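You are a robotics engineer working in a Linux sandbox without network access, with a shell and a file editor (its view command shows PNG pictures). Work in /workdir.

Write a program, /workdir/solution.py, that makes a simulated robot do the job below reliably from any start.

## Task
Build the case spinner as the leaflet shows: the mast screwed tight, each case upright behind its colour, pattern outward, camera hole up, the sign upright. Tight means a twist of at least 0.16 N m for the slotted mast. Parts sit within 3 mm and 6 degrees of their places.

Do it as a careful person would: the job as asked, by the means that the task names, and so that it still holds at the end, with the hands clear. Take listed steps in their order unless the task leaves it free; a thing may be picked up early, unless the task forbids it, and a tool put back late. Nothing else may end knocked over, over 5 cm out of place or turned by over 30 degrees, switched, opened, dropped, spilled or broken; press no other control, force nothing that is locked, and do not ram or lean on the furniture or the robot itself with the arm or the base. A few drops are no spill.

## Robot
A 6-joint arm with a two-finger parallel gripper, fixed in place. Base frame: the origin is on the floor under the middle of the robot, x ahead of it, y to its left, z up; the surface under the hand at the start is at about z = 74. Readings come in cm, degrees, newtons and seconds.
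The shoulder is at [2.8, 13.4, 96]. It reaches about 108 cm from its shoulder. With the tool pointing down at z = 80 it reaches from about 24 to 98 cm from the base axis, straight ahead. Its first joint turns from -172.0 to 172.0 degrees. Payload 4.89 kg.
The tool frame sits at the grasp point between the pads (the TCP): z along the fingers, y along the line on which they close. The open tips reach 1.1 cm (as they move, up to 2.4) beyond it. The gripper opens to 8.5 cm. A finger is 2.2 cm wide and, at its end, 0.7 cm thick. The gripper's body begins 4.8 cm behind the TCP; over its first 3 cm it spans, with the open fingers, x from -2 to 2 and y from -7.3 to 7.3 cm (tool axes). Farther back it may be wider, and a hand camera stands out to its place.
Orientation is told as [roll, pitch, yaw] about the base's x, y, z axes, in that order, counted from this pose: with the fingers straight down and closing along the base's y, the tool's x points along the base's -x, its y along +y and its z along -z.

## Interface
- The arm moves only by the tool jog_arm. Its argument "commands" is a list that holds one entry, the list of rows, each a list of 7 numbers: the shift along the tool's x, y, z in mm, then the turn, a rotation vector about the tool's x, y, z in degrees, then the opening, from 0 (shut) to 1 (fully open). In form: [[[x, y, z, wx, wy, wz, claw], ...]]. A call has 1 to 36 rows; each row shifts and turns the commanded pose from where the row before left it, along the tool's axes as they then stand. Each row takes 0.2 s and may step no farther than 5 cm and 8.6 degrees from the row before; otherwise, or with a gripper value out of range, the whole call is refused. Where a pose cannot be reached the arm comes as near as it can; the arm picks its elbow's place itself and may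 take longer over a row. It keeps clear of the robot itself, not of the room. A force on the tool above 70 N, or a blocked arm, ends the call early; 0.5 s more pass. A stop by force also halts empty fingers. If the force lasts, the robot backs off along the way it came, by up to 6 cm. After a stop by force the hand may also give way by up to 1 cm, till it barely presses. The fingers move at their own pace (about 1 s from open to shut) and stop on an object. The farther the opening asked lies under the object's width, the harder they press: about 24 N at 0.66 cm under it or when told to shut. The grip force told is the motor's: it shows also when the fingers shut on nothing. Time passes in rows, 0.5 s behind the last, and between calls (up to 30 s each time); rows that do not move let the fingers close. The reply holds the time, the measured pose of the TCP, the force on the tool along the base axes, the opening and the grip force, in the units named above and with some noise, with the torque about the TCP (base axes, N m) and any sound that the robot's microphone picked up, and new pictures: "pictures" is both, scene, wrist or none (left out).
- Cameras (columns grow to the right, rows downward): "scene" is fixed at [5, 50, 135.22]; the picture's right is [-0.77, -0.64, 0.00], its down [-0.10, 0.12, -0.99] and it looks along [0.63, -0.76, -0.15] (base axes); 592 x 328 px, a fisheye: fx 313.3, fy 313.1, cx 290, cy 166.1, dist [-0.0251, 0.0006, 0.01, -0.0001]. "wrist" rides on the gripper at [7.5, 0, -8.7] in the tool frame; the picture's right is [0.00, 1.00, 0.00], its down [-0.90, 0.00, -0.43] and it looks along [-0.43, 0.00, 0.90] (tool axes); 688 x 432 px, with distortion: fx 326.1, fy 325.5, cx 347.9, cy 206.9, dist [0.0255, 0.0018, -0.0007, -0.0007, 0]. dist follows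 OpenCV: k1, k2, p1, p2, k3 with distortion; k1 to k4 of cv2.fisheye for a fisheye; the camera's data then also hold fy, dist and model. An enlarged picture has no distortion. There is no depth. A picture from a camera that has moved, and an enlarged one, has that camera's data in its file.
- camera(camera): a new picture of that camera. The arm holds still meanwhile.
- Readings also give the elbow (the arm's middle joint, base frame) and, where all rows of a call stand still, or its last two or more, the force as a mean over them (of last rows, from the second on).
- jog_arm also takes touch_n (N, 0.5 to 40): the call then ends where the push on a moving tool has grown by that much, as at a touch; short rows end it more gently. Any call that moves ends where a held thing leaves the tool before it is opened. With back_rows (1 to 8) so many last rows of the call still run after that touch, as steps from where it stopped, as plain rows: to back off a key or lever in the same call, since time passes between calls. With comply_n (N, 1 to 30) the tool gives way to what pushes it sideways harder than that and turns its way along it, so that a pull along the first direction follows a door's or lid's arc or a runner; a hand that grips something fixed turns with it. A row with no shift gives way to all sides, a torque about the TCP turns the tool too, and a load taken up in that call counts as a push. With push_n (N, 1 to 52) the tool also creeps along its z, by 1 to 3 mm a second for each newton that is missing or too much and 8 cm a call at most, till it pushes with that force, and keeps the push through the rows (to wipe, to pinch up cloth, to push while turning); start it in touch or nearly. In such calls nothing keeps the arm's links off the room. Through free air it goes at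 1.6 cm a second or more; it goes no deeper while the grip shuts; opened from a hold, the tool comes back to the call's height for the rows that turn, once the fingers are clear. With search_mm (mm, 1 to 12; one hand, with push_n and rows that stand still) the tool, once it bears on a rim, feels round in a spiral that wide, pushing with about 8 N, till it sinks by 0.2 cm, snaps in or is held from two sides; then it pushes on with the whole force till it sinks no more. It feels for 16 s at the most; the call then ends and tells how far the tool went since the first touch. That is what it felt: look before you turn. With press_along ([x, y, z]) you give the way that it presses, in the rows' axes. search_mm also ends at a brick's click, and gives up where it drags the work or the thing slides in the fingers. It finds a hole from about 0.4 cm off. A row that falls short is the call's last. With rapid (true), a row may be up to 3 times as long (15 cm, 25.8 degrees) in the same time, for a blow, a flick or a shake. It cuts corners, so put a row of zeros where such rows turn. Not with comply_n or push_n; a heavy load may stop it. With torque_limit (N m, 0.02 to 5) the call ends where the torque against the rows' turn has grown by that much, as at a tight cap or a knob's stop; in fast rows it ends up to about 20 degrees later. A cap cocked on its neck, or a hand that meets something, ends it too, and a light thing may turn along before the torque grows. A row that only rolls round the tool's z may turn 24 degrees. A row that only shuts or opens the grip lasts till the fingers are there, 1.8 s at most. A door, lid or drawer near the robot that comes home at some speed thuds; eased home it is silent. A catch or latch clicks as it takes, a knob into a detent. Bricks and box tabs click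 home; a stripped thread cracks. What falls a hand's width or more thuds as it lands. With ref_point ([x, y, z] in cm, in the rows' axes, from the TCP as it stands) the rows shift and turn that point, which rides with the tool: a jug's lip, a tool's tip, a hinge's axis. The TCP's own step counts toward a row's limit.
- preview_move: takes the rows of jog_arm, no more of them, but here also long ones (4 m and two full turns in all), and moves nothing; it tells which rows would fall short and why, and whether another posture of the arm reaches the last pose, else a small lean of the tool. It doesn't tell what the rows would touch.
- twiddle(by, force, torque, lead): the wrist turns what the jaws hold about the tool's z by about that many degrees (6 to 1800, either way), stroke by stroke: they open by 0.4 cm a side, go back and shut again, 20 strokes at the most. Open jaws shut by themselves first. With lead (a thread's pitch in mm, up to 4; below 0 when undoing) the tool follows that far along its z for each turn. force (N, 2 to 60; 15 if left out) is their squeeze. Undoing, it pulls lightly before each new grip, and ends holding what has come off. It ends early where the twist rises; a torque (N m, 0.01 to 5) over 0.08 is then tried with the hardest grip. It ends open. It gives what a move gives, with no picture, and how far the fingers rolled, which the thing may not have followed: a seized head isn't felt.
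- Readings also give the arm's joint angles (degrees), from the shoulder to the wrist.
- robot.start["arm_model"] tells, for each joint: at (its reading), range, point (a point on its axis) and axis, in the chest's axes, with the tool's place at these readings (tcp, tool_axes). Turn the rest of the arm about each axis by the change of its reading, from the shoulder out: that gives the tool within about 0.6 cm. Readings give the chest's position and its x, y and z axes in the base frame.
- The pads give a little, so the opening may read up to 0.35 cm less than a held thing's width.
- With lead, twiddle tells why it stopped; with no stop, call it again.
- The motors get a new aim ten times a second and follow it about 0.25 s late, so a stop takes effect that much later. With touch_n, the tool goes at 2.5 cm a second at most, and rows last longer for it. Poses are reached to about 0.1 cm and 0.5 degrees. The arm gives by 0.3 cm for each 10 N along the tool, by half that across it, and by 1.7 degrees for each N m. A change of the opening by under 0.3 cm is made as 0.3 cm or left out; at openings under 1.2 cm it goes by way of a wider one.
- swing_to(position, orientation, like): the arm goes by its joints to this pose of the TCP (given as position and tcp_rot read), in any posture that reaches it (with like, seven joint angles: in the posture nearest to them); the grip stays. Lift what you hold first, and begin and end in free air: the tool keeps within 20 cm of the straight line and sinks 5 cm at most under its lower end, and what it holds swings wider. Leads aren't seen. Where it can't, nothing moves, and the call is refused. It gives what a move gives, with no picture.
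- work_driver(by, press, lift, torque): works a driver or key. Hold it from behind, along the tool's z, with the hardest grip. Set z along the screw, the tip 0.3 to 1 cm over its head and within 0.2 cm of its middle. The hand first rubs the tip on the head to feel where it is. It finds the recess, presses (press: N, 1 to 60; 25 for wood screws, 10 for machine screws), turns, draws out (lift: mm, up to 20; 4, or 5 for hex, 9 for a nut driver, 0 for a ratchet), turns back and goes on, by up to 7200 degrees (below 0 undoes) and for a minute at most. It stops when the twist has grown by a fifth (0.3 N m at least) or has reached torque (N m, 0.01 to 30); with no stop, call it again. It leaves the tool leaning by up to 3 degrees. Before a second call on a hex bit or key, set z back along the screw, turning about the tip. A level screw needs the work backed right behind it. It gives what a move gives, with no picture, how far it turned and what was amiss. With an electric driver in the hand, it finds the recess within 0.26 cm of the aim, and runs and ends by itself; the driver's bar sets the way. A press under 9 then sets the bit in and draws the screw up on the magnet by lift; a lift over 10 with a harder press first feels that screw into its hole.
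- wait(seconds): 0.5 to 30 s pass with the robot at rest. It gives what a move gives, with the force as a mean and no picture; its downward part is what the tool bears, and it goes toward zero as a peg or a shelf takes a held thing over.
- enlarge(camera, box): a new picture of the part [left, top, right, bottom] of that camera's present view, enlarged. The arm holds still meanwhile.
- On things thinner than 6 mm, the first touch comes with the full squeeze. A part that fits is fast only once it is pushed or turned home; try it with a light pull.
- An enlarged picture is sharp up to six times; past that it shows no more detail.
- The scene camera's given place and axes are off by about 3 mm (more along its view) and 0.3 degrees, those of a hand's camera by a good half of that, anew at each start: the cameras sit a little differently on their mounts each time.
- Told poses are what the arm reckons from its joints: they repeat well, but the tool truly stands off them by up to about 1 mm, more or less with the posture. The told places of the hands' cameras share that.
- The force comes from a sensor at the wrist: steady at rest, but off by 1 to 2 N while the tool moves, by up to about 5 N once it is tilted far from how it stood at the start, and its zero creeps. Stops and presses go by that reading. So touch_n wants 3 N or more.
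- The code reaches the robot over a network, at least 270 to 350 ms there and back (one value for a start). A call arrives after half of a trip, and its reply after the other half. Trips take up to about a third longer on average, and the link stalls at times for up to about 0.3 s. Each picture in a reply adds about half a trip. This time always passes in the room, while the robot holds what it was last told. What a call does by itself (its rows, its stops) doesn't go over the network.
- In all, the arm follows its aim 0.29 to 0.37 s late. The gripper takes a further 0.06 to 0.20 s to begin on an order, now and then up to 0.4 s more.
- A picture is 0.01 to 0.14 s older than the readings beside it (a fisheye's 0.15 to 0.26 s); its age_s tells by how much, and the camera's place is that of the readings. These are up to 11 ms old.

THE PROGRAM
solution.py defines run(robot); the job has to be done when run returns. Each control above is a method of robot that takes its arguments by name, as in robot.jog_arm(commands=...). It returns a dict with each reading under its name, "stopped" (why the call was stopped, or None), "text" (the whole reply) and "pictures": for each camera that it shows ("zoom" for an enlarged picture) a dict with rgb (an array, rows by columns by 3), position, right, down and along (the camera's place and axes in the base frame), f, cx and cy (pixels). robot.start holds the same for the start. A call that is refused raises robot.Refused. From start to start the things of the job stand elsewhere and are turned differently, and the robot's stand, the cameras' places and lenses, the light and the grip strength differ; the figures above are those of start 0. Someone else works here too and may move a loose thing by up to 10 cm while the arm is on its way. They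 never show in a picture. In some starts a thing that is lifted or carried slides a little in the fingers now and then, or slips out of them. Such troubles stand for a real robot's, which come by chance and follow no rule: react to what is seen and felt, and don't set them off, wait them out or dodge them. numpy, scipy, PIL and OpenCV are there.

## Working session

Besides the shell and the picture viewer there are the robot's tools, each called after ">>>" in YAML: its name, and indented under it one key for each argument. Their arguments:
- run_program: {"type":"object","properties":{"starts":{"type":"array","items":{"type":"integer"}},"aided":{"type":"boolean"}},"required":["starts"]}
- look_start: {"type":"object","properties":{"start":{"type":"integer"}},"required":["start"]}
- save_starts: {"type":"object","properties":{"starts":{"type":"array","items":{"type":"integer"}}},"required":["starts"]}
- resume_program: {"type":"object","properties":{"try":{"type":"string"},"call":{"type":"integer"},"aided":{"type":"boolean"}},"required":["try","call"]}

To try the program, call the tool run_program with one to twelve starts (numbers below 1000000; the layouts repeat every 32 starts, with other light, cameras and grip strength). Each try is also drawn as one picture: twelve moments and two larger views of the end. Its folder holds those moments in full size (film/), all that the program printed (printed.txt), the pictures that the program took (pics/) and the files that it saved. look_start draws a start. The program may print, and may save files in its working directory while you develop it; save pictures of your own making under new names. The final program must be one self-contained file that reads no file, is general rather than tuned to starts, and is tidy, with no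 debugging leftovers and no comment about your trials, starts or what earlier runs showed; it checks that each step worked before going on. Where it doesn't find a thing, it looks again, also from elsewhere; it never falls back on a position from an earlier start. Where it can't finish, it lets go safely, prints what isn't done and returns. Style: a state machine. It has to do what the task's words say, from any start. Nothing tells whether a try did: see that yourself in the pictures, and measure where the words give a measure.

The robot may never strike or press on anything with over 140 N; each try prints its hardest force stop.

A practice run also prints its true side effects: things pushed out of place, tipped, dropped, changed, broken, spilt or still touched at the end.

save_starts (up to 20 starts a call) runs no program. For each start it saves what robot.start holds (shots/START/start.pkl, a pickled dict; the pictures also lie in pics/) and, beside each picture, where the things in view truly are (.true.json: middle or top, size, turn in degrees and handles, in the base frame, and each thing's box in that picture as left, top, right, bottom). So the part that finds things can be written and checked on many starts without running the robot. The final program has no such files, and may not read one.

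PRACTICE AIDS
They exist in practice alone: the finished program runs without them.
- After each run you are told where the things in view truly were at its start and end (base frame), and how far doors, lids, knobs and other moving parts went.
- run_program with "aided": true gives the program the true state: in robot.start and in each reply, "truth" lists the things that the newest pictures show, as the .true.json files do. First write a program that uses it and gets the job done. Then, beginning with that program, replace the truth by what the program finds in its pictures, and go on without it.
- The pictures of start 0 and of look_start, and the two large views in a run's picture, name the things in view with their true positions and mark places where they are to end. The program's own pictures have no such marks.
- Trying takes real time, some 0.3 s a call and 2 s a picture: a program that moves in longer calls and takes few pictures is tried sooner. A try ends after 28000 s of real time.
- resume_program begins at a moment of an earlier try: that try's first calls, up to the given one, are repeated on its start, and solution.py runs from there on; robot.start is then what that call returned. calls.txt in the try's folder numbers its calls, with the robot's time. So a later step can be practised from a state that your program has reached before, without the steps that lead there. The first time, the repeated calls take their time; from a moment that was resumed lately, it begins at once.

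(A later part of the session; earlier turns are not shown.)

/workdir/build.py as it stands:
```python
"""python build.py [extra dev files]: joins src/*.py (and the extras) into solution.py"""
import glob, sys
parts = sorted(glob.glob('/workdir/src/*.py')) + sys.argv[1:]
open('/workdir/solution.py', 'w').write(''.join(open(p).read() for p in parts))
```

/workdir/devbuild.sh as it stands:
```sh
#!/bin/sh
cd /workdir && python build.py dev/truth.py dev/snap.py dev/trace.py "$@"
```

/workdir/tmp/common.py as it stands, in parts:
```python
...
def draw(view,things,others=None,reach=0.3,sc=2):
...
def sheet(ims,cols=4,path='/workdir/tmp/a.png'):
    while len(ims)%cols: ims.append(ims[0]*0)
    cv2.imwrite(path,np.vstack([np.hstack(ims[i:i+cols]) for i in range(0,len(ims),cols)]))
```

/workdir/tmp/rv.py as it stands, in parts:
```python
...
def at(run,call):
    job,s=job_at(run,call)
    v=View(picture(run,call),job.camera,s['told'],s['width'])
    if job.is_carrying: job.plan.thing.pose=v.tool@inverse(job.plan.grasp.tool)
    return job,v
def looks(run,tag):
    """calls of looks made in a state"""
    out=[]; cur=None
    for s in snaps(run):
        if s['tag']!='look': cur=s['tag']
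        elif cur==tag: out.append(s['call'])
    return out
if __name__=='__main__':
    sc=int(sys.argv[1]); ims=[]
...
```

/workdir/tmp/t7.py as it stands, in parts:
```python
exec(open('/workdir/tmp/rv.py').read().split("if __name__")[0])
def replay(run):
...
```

```bash
cd /workdir && ./devbuild.sh; sq() { sed 's/  */ /g; s/\[ /[/g; s/ \]/]/g; s/\b0\././g' | cut -c1-200; }; for r in 64 65 74 76 83; do sed -n '/plan the [a-z]* case/,/plan the sign/p' runs/014_start$r/log.txt | grep -A3 '^  width' | grep 'grip' | sq | sed 's/|.*|//' ; done; grep 'fit.*mast' runs/015_start9[89]/log.txt | sq | sed -n '1,4p;12,20p' | cut -c6-; cat > tmp/q.py <<'E'
exec(open('/workdir/tmp/rv.py').read().split("if __name__")[0])
ims=[]
for run,L in (('015_start98',looks('015_start98','reach')[6:8]),('015_start99',[101,105,143,147])):
  for c in L:
    job,v=at(run,c); T=job.world.things
    im=draw(v,[job.plan.thing],T,sc=1); cv2.putText(im,f'{c}',(5,20),0,0.6,(0,255,255),2); ims.append(im)
sheet(ims,2)
E
OMP_NUM_THREADS=1 python tmp/q.py
```

```text
 grip[218] w=1.16 firm .61 d=[-. .03 .] r=[-.7 .1 -1.1]  true [-.04 .04 .01] tilt 91
 grip[242] w=1.16 firm .67 d=[.08 -.02 .] r=[-.1 .2 .6]  true [.01 -.23 .03] tilt 91
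 grip[265] w=1.16 firm .55 d=[-.01 -.02 .] r=[.2 . 1.]  true [.05 -.11 .04] tilt 91
 grip[289] w=1.16 firm .81 d=[.03 -.02 .] r=[.6 .1 .8]  true [-.06 -.13 -.03] tilt 90
 grip[255] w=1.15 firm .61 d=[.04 .06 .01] r=[-.7 .2 -1.3]  true [.15 .16 -.09] tilt 91
 grip[279] w=1.15 firm .71 d=[.06 .01 .] r=[.6 .2 1.]  true [.02 -.19 .05] tilt 91
 grip[304] w=1.15 firm .49 d=[.04 -. .01] r=[.4 .1 .9]  true [.11 -.17 .04] tilt 91
 grip[349] w=1.15 firm .55 d=[.07 -.02 .] r=[.1 .2 .7]  true [.08 -.12 -.12] tilt 91
 grip[373] w=1.15 firm .73 d=[.08 . .01] r=[.5 .3 1.1]  true [.02 -.18 .03] tilt 91
 grip[232] w=1.17 firm .73 d=[.04 -.02 .01] r=[.4 .1 .9]  true [.2 -.08 .] tilt 91
 grip[256] w=1.17 firm .71 d=[.02 .02 .] r=[-.4 .1 -1.]  true [-.06 .26 .05] tilt 91
 grip[279] w=1.17 firm .68 d=[.01 .01 .] r=[-.4 .1 -1.]  true [.01 .05 .11] tilt 91
 grip[303] w=1.17 firm .54 d=[. .02 .] r=[-.4 . -1.]  true [.04 .14 .01] tilt 91
 grip[370] w=1.13 firm .74 d=[.01 -.03 .01] r=[1.6 . .4]  true [.15 -.34 -.16] tilt 91
 grip[419] w=1.17 firm .80 d=[.04 . .] r=[1.7 .1 .2]  true [.08 -.19 -.01] tilt 92
 grip[218] w=1.15 firm .54 d=[.01 .02 .01] r=[-.9 .1 -1.]  true [-.17 .12 -.1] tilt 91
 grip[242] w=1.15 firm .59 d=[.13 -.02 .01] r=[.9 .3 1.7]  true [.01 -.33 .23] tilt 91
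 grip[268] w=1.15 firm .72 d=[.1 -.02 .] r=[.5 .3 1.]  true [.13 .05 -.14] tilt 90
 grip[291] w=1.15 firm .53 d=[.02 -.02 .] r=[.3 .1 .9]  true [.09 -.33 .02] tilt 91
 grip[222] w=1.16 firm .70 d=[.1 .04 .] r=[-1.2 .3 -.8]  true [.06 .12 -.02] tilt 91
 grip[253] w=1.16 firm .68 d=[.06 -. .] r=[.5 .1 .7]  true [.03 -.16 .02] tilt 91
 grip[277] w=1.16 firm .63 d=[. -.01 -.] r=[.6 .1 .6]  true [.16 -.16 .11] tilt 91
 grip[302] w=1.16 firm .74 d=[.02 .01 .01] r=[.7 .1 .8]  true [.08 -.14 -.06] tilt 90
015_start98/log.txt: fit[49] mast SEATED GONE? s=.34 n=122 d=[-.36 -.06 .15] r=[1.1 1.6 .] err [.03 .29 .13] tilt 89.4/88
015_start99/log.txt: fit[101] mast SEATED s=.52 n=174 d=[-. .02 .08] r=[.2 .7 .] err [.18 -.06 -.11] tilt 88.5/88
015_start99/log.txt: fit[105] mast AT_HAND s=.40 n=183 d=[. -.09 -.02] r=[-.5 . -.] err [.09 -.11 -.03] tilt 87.9/88
015_start99/log.txt: fit[124] mast SEATED s=.55 n=171 d=[.05 .01 .07] r=[.1 .5 .] err [.15 -.01 -.14] tilt 88.3/88
015_start99/log.txt: fit[209] mast SEATED s=.73 n=186 d=[.22 . -.01] r=[. -.2 .] err [.07 -.08 -.21] tilt 87.6/88
015_start99/log.txt: fit[213] mast AT_HAND s=.38 n=204 d=[-. -.03 -.03] r=[-.1 . .] err [.06 -.11 -.02] tilt 87.8/88
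015_start99/log.txt: fit[231] mast SEATED s=.61 n=191 d=[.1 .01 .02] r=[.1 .1 .] err [.1 -.07 -.12] tilt 87.9/88
015_start99/log.txt: fit[235] mast AT_HAND s=.32 n=114 d=[-.01 -.15 -.19] r=[-2.4 . .] err [-.19 -.02 -.02] tilt 87.8/88
015_start99/log.txt: fit[253] mast SEATED s=.67 n=186 d=[.18 .03 .02] r=[.1 -.1 .] err [.09 -.07 -.19] tilt 87.7/88
015_start99/log.txt: fit[257] mast AT_HAND s=.27 n=138 d=[-.01 -.08 -.26] r=[-1.5 . .] err [-.22 -.12 -.02] tilt 87.8/88
015_start99/log.txt: fit[275] mast SEATED s=.70 n=189 d=[.19 . -.] r=[. -. .] err [.08 -.09 -.21] tilt 87.8/88
015_start99/log.txt: fit[279] mast AT_HAND s=.33 n=180 d=[-. -.02 -.02] r=[-.1 . .] err [.06 -.1 -.02] tilt 87.8/88
015_start99/log.txt: fit[297] mast SEATED s=.61 n=188 d=[.11 .02 .02] r=[.1 .2 .] err [.09 -.06 -.15] tilt 88.0/88
```

View /workdir/tmp/a.png

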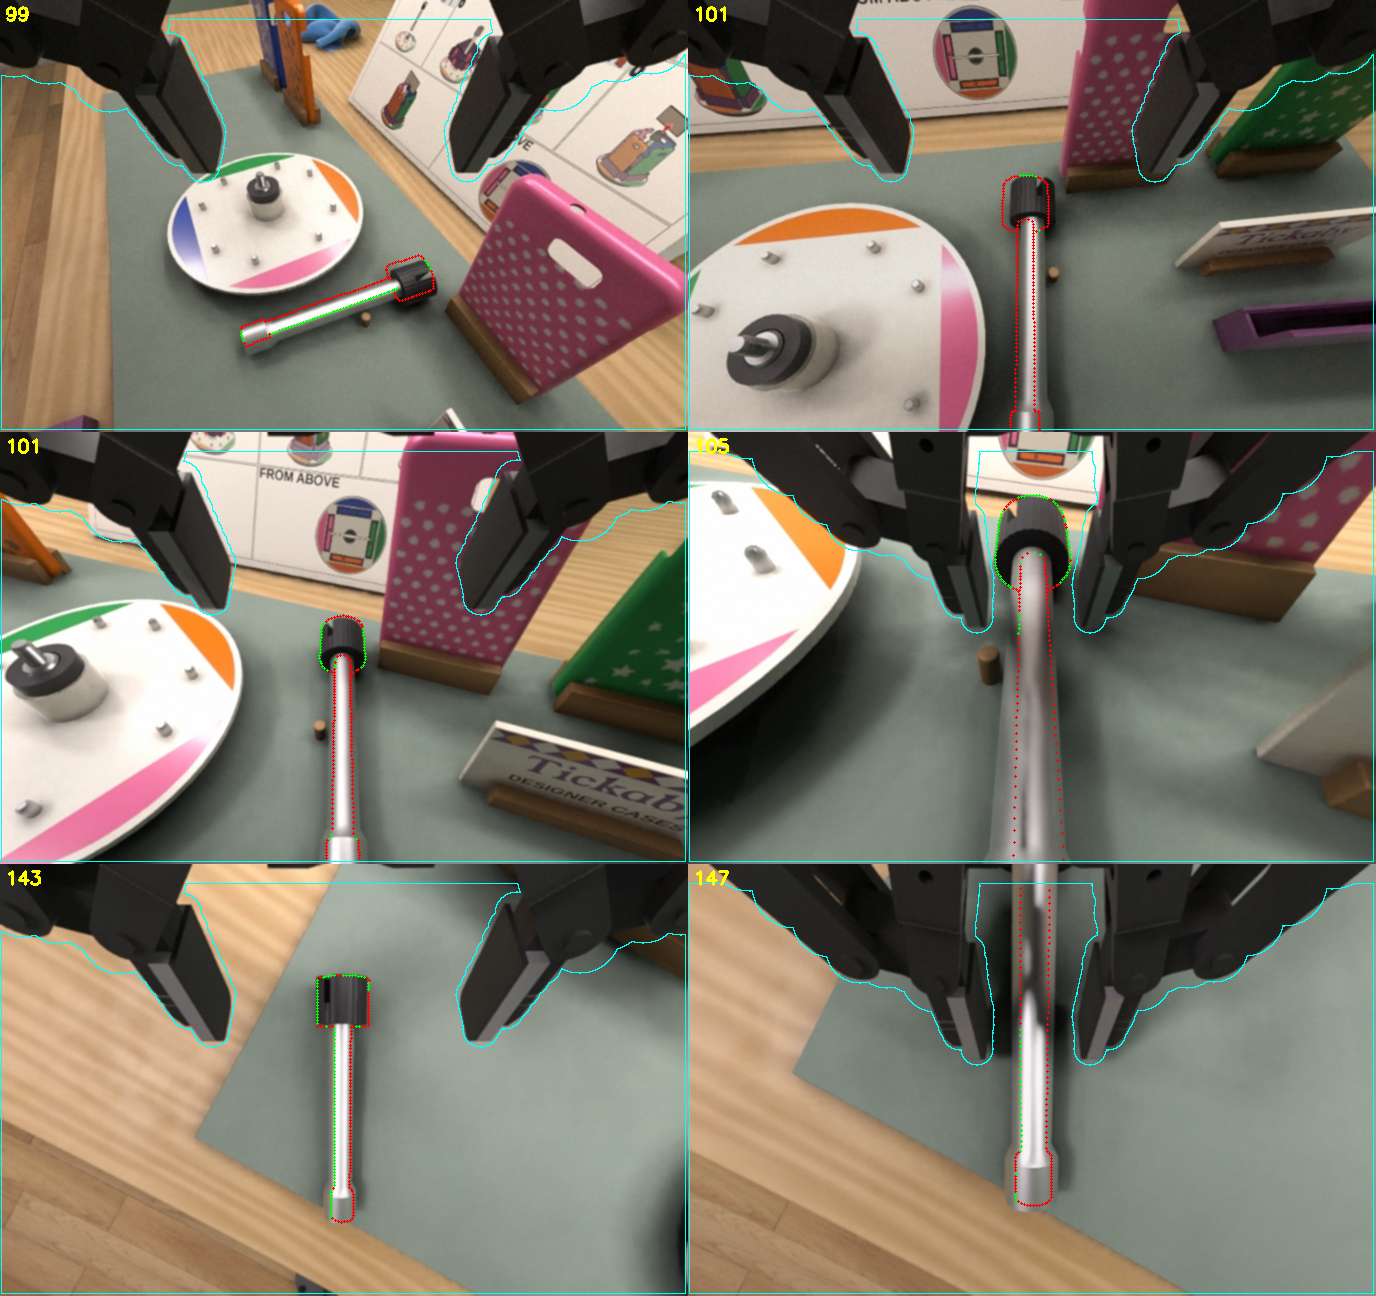

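```bash
cd /workdir && wc src/*.py && cat src/10_geometry.py src/20_parts.py
```

```text
  143   557  4656 src/10_geometry.py
  156  1049  8465 src/20_parts.py
  190  1195  9435 src/30_hand.py
  411  2628 22254 src/40_sight.py
  177  1174  9602 src/50_world.py
  291  2184 17031 src/60_plan.py
  477  2561 23563 src/70_job.py
 1845 11348 95006 total
"""Builds the phone case spinner that the leaflet shows.

The hand camera finds every part by fitting a model of its outline. A planner
picks a grasp that is in reach and clear of the other things both where the
part is taken and where it goes. A state machine takes the leaflet's steps in
their order and checks each one by eye before it goes on.

Lengths are in cm, angles in degrees, poses are 4 x 4 matrices in the base frame.
"""
import collections
import copy
import enum
import functools
import heapq
import itertools
import math

import cv2
import numpy as np
from scipy.linalg import block_diag
from scipy.spatial import ConvexHull
from scipy.spatial.transform import Rotation

UP = np.array([0.0, 0.0, 1.0])


class Trouble(Exception):
    """A step did not go as planned."""


# --------------------------------------------------------------------------
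# Geometry
# --------------------------------------------------------------------------

def pose(axes=None, origin=(0, 0, 0)):
    matrix = np.eye(4)
    if axes is not None:
        matrix[:3, :3] = axes
    matrix[:3, 3] = origin
    return matrix


def shift(x=0.0, y=0.0, z=0.0):
    return pose(None, (x, y, z))


def turn(x=0.0, y=0.0, z=0.0):
    """The turn by a rotation vector."""
    return pose(cv2.Rodrigues(np.radians([x, y, z]))[0])


def screw(six):
    """The pose of a shift followed by a rotation vector."""
    return shift(*six[:3]) @ turn(*six[3:])


def inverse(matrix):
    return pose(matrix[:3, :3].T, -matrix[:3, :3].T @ matrix[:3, 3])


def carry(matrix, points):
    return np.asarray(points, float) @ matrix[:3, :3].T + matrix[:3, 3]


def rotation_vector(axes):
    return Rotation.from_matrix(axes).as_rotvec(degrees=True)


def unit(vector):
    return vector / np.maximum(np.linalg.norm(vector, axis=-1, keepdims=True), 1e-9)


def angle_between(a, b):
    return math.degrees(math.acos(np.clip(unit(a) @ unit(b), -1, 1)))


def heading(vector):
    return math.degrees(math.atan2(vector[1], vector[0]))


def wrap(angle):
    return (angle + 180.0) % 360.0 - 180.0


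def gap(a, b):
    """The distance and the angle between two poses."""
    return (np.linalg.norm(a[:3, 3] - b[:3, 3]),
            np.linalg.norm(rotation_vector(a[:3, :3].T @ b[:3, :3])))


def ramp(value, low, high):
    return np.clip((value - low) / (high - low), 0.0, 1.0)


class Solid:
    """A convex piece of a thing; for clearances it counts as a box or an upright cylinder."""

    def __init__(self, points, paint=None, is_round=False, is_hard=True):
        points = np.asarray(points, float)
        hull = ConvexHull(points)
        self.points = points[hull.vertices]
        self.planes = np.unique(hull.equations.round(5), axis=0)
        self.centre = (points.max(0) + points.min(0)) / 2
        self.half = (points.max(0) - points.min(0)) / 2
        self.radius = np.linalg.norm(self.half)
        self.paint, self.is_round, self.is_hard = paint, is_round, is_hard

    def distance(self, points):
        beyond = np.abs(points - self.centre)
        if self.is_round:
            beyond = np.stack([np.hypot(beyond[..., 0], beyond[..., 1]), beyond[..., 2]], -1) - self.half[1:]
        else:
            beyond = beyond - self.half
        return np.linalg.norm(np.maximum(beyond, 0), axis=-1) + np.minimum(beyond.max(-1), 0)

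    def entry(self, eye, rays):
        """How far along each ray it enters the solid; infinite where it misses."""
        slope = rays @ self.planes[:, :3].T
        slope[np.abs(slope) < 1e-9] = 1e-9
        along = -(self.planes[:, :3] @ eye + self.planes[:, 3]) / slope
        first = np.where(slope < 0, along, -np.inf).max(1)
        last = np.where(slope > 0, along, np.inf).min(1)
        return np.where((first < last) & (last > 0), first, np.inf)

    def lattice(self, pitch):
        """Points that fill the solid."""
        lines = [np.linspace(-half, half, max(2, math.ceil(2 * half / pitch) + 1)) for half in self.half]
        points = np.array(list(itertools.product(*lines)))
        if self.is_round:
            flat = np.hypot(points[:, 0], points[:, 1])
            points[:, :2] *= np.minimum(1, self.half[0] / np.maximum(flat, 1e-6))[:, None]
        return points + self.centre


def box(x, y, z, paint=None, **options):
    return Solid(list(itertools.product(x, y, z)), paint, **options)


def lathe(profile, paint=None, sides=36, **options):
    """A round solid from (radius, height) pairs."""
    angles = np.linspace(0, 2 * math.pi, sides, endpoint=False)
    points = [(r * math.cos(a), r * math.sin(a), z) for r, z in profile for a in angles]
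    return Solid(points, paint, is_round=True, **options)


# --------------------------------------------------------------------------
# The parts. Each has its origin under its middle and z up as it is built in.
# --------------------------------------------------------------------------

TABLE_TOP = 74.0
MAT_THICKNESS = 0.8
COLOURS = ('blue', 'pink', 'orange', 'green')   # round the disc, counter-clockwise from its x axis
FOOT_TOP, SHOULDER, STUD_TOP = 1.2, 5.7, 7.1
RING_HEIGHT, DISC_PLATE, DISC_HEIGHT = 0.9, 0.4, 2.6
PEG_CIRCLE, PEG_HEIGHT = 5.8, 0.95
HOLDER_FLOOR, HOLDER_FRONT, HOLDER_HEIGHT = 0.9, 3.3, 6.0
CASE_HALF, CASE_HEIGHT = 4.25, 14.9
MAST_HEIGHT, MAST_HEAD, SLOT_DEPTH = 15.8, 2.8, 1.7
THREAD_PITCH, THREAD_LENGTH = 1.25, 0.5
SIGN_HEIGHT = 6.0
CAMERA_HOLE = np.mgrid[0.9:1.6:4j, -0.5:-0.5:1j, 12.5:12.9:3j].reshape(3, -1).T   # the half that lies off a case's middle


class Kind:
    """The shape of a sort of part, the turn about z that leaves it as it was, and the ways it can rest."""

    def __init__(self, name, solids, period=360, rests=None, rack=None, lying_looks=None):
        self.name, self.solids, self.period, self.rack = name, solids, period, rack
        self.lying_looks = lying_looks or solids
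        self.corners = np.vstack([solid.points for solid in solids])
        self.centre = (self.corners.max(0) + self.corners.min(0)) / 2
        self.half = self.corners.max(0) - self.centre
        self.radius = np.linalg.norm(self.corners - self.centre, axis=1).max()
        self.body = np.unique(np.vstack([s.lattice(max(0.6, s.radius / 8)) for s in solids if s.is_hard]), axis=0)
        self.rests = {name: self.grounded(attitude) for name, attitude in (rests or {'upright': np.eye(4)}).items()}

    def looks(self, where):
        """The solids that the camera sees at a pose."""
        return self.solids if abs(where[2, 2]) > 0.7 else self.lying_looks

    def grounded(self, attitude):
        """The pose with this attitude that has the middle over the origin and the lowest point at z = 0."""
        middle = carry(attitude, self.centre)
        return shift(-middle[0], -middle[1], -carry(attitude, self.corners)[:, 2].min()) @ attitude


def disc_solids():
    solids = [lathe([(9.49, 0), (9.49, DISC_PLATE - 0.03)], sides=24),
              lathe([(9.51, DISC_PLATE - 0.03), (9.51, DISC_PLATE - 0.01)], 'white', sides=72, is_hard=False),
              lathe([(1.7, DISC_PLATE), (1.7, DISC_HEIGHT)], sides=16)]
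    arc = np.linspace(-1, 1, 17) * math.acos(7.1 / 9.12)
    field = [(9.12 * math.cos(a), 9.12 * math.sin(a), z) for a in arc for z in (DISC_PLATE - 0.01, DISC_PLATE)]
    peg = box((-0.3, 0.3), (-0.3, 0.3), (DISC_PLATE, DISC_PLATE + PEG_HEIGHT)).points
    for side, colour in enumerate(COLOURS):
        solids.append(Solid(carry(turn(z=90 * side), field), colour, is_hard=False))
        solids += [Solid(carry(turn(z=90 * side) @ shift(PEG_CIRCLE, y), peg)) for y in (-3, 3)]
    return solids


def holder_solids():
    """The tall wall is on the +y side."""
    wall = [(x, y, z) for x in (-4.65, 4.65)
            for y, z in ((0.945, 0), (0.945, HOLDER_HEIGHT), (0.8, HOLDER_HEIGHT), (0.645, HOLDER_HEIGHT - 0.3), (0.645, 0))]
    return [box((-4.65, 4.65), (-0.945, 0.945), (0, HOLDER_FRONT), 'purple'), Solid(wall, 'purple')]


def case_solids(colour):
    """The pattern faces -y and the hollow side +y; the side walls are cut away below the top corners."""
    arc = np.radians([0, 22.5, 45, 67.5, 90])

    def slab(layers, top_end, bottom_end):
        points = []
        for side, (y, inset) in itertools.product((-1, 1), layers):
            x = side * (CASE_HALF - 1.1 + (1.1 - inset) * np.cos(arc))
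            rise = (1.1 - inset) * np.sin(arc)
            top = zip(x, CASE_HEIGHT - 1.1 + rise) if top_end is None else [(x[0], top_end[side > 0])]
            bottom = zip(x, 1.1 - rise) if bottom_end is None else [(x[0], bottom_end[side > 0])]
            points += [(a, y, z) for a, z in (*top, *bottom)]
        return Solid(points, colour)

    back = [(-0.58, 0.45), (-0.5, 0.2), (-0.35, 0.06), (-0.15, 0.0)]
    full = back + [(0.4, 0.0), (0.58, 0.08)]
    return [slab(back, None, None), slab(full, None, (12.4, 11.9)), slab(full, (10.4, 8.9), None)]


def mast_solids():
    """The slot runs along x."""
    neck = MAST_HEIGHT - MAST_HEAD
    return [lathe([(1.6, neck), (1.6, MAST_HEIGHT)], 'black'), lathe([(0.8, 2.4), (0.8, neck)], 'metal', sides=24),
            lathe([(1.1, 0), (1.1, 1.8), (0.8, 2.4)], 'metal', sides=24)]


def mast_gleam():
    """Of a lying mast's polished shaft only the strip that mirrors the lamps stands out."""
    return [mast_solids()[0], lathe([(0.52, 1.8), (0.52, MAST_HEIGHT - MAST_HEAD)], 'white', sides=16),
            lathe([(0.75, 0), (0.75, 1.8)], 'white', sides=16)]


MAT = Kind('mat', [box((-15.5, 15.5), (-40, 40), (MAT_THICKNESS - 0.05, MAT_THICKNESS), 'mat'),
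                   box((-12, 12), (-36, 36), (0, 0.1))], 180)
FOOT = Kind('foot', [lathe([(7.6, 0), (7.6, FOOT_TOP - 0.25), (7.52, FOOT_TOP - 0.08), (7.35, FOOT_TOP)], 'black', sides=72),
                     lathe([(0.8, FOOT_TOP), (0.8, SHOULDER - 0.15), (0.65, SHOULDER)], sides=16),
                     lathe([(0.4, SHOULDER), (0.4, STUD_TOP)], sides=12)], 0)
RING = Kind('ring', [lathe([(2.4, 0), (2.4, RING_HEIGHT)], 'yellow')], 0)
COLLAR = Kind('collar', [lathe([(1.5, 0), (1.5, RING_HEIGHT)], 'black')], 0)
DISC = Kind('disc', disc_solids())
MAST = Kind('mast', mast_solids(), 0, {'upright': np.eye(4), 'lying': turn(y=87.8)}, lying_looks=mast_gleam())
HOLDER = Kind('holder', holder_solids(), 360, {'upright': np.eye(4), 'on its back': turn(x=-90), 'on its front': turn(x=90),
                                               'on its left end': turn(y=-90), 'on its right end': turn(y=90)})
MAST_PEG = Kind('peg', [lathe([(0.33, 0), (0.33, 1.0)], 'wood', sides=16)], 0)
CASE_RACK = Kind('rack', [box((-4.1, 4.1), y, (0, 2.4)) for y in ((-1.5, -0.7), (0.7, 1.5))])
SIGN_RACK = Kind('rack', [box((-4.1, 4.1), y, (0, 1.4)) for y in ((-1.0, -0.3), (0.3, 1.0))])
CASES = {colour: Kind(colour + ' case', case_solids(colour), 360,
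                      {'upright': np.eye(4), 'pattern up': turn(x=-90), 'pattern down': turn(x=90)}, CASE_RACK)
         for colour in COLOURS}
SIGN = Kind('sign', [box((-5.49, 5.49), (-0.19, 0.19), (0, SIGN_HEIGHT - 0.02), 'paper'),
                     box((-5.5, 5.5), (-0.2, 0.2), (SIGN_HEIGHT - 0.02, SIGN_HEIGHT), 'white', is_hard=False)], 180,
            {'upright': np.eye(4), 'lying': turn(x=90)}, SIGN_RACK)
NEEDED = {FOOT: 1, DISC: 1, **{case: 1 for case in CASES.values()}, HOLDER: 4, MAST: 1, SIGN: 1, RING: 1, COLLAR: 1}


class Thing:
    """A thing in the room, at the pose where it was last seen."""

    def __init__(self, kind, where):
        self.kind, self.pose = kind, where
        self.base = None        # what it is built in on
        self.is_lost = False    # it is no longer where it was last seen

    @property
    def middle(self):
        return carry(self.pose, self.kind.centre)

    def distance(self, points):
        local = carry(inverse(self.pose), points)
        return np.min([solid.distance(local) for solid in self.kind.solids if solid.is_hard], axis=0)

    @property
    def rest(self):
        """The name of the way of resting that is nearest to its attitude."""
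        if self.kind is MAST:
            return 'upright' if self.pose[2, 2] > 0.7 else 'lying'
        return max(self.kind.rests, key=lambda name: self.kind.rests[name][2, :3] @ self.pose[2, :3])

    def flips(self):
        """The thing as it is, and turned over about each of its axes, unless that stands it on its head."""
        middle = shift(*self.kind.centre)
        poses = [self.pose @ middle @ flip @ inverse(middle) for flip in (turn(), turn(z=180), turn(x=180), turn(y=180))]
        return [Thing(self.kind, where) for i, where in enumerate(poses) if i == 0 or where[2, 2] > -0.5]

    def levelled(self):
        """The same thing, tilted about its middle to lie exactly as its way of resting has it."""
        if self.kind is MAST and self.rest == 'lying':
            axis = self.pose[:3, 2]
            now, meant = axis, carry(turn(z=heading(axis)), MAST.rests['lying'][:3, 2])
        else:
            now, meant = self.pose[:3, :3] @ self.kind.rests[self.rest][2, :3], UP
        tilt = turn(*unit(np.cross(now, meant)) * angle_between(now, meant))
        return Thing(self.kind, shift(*self.middle) @ tilt @ shift(*-self.middle) @ self.pose)
```

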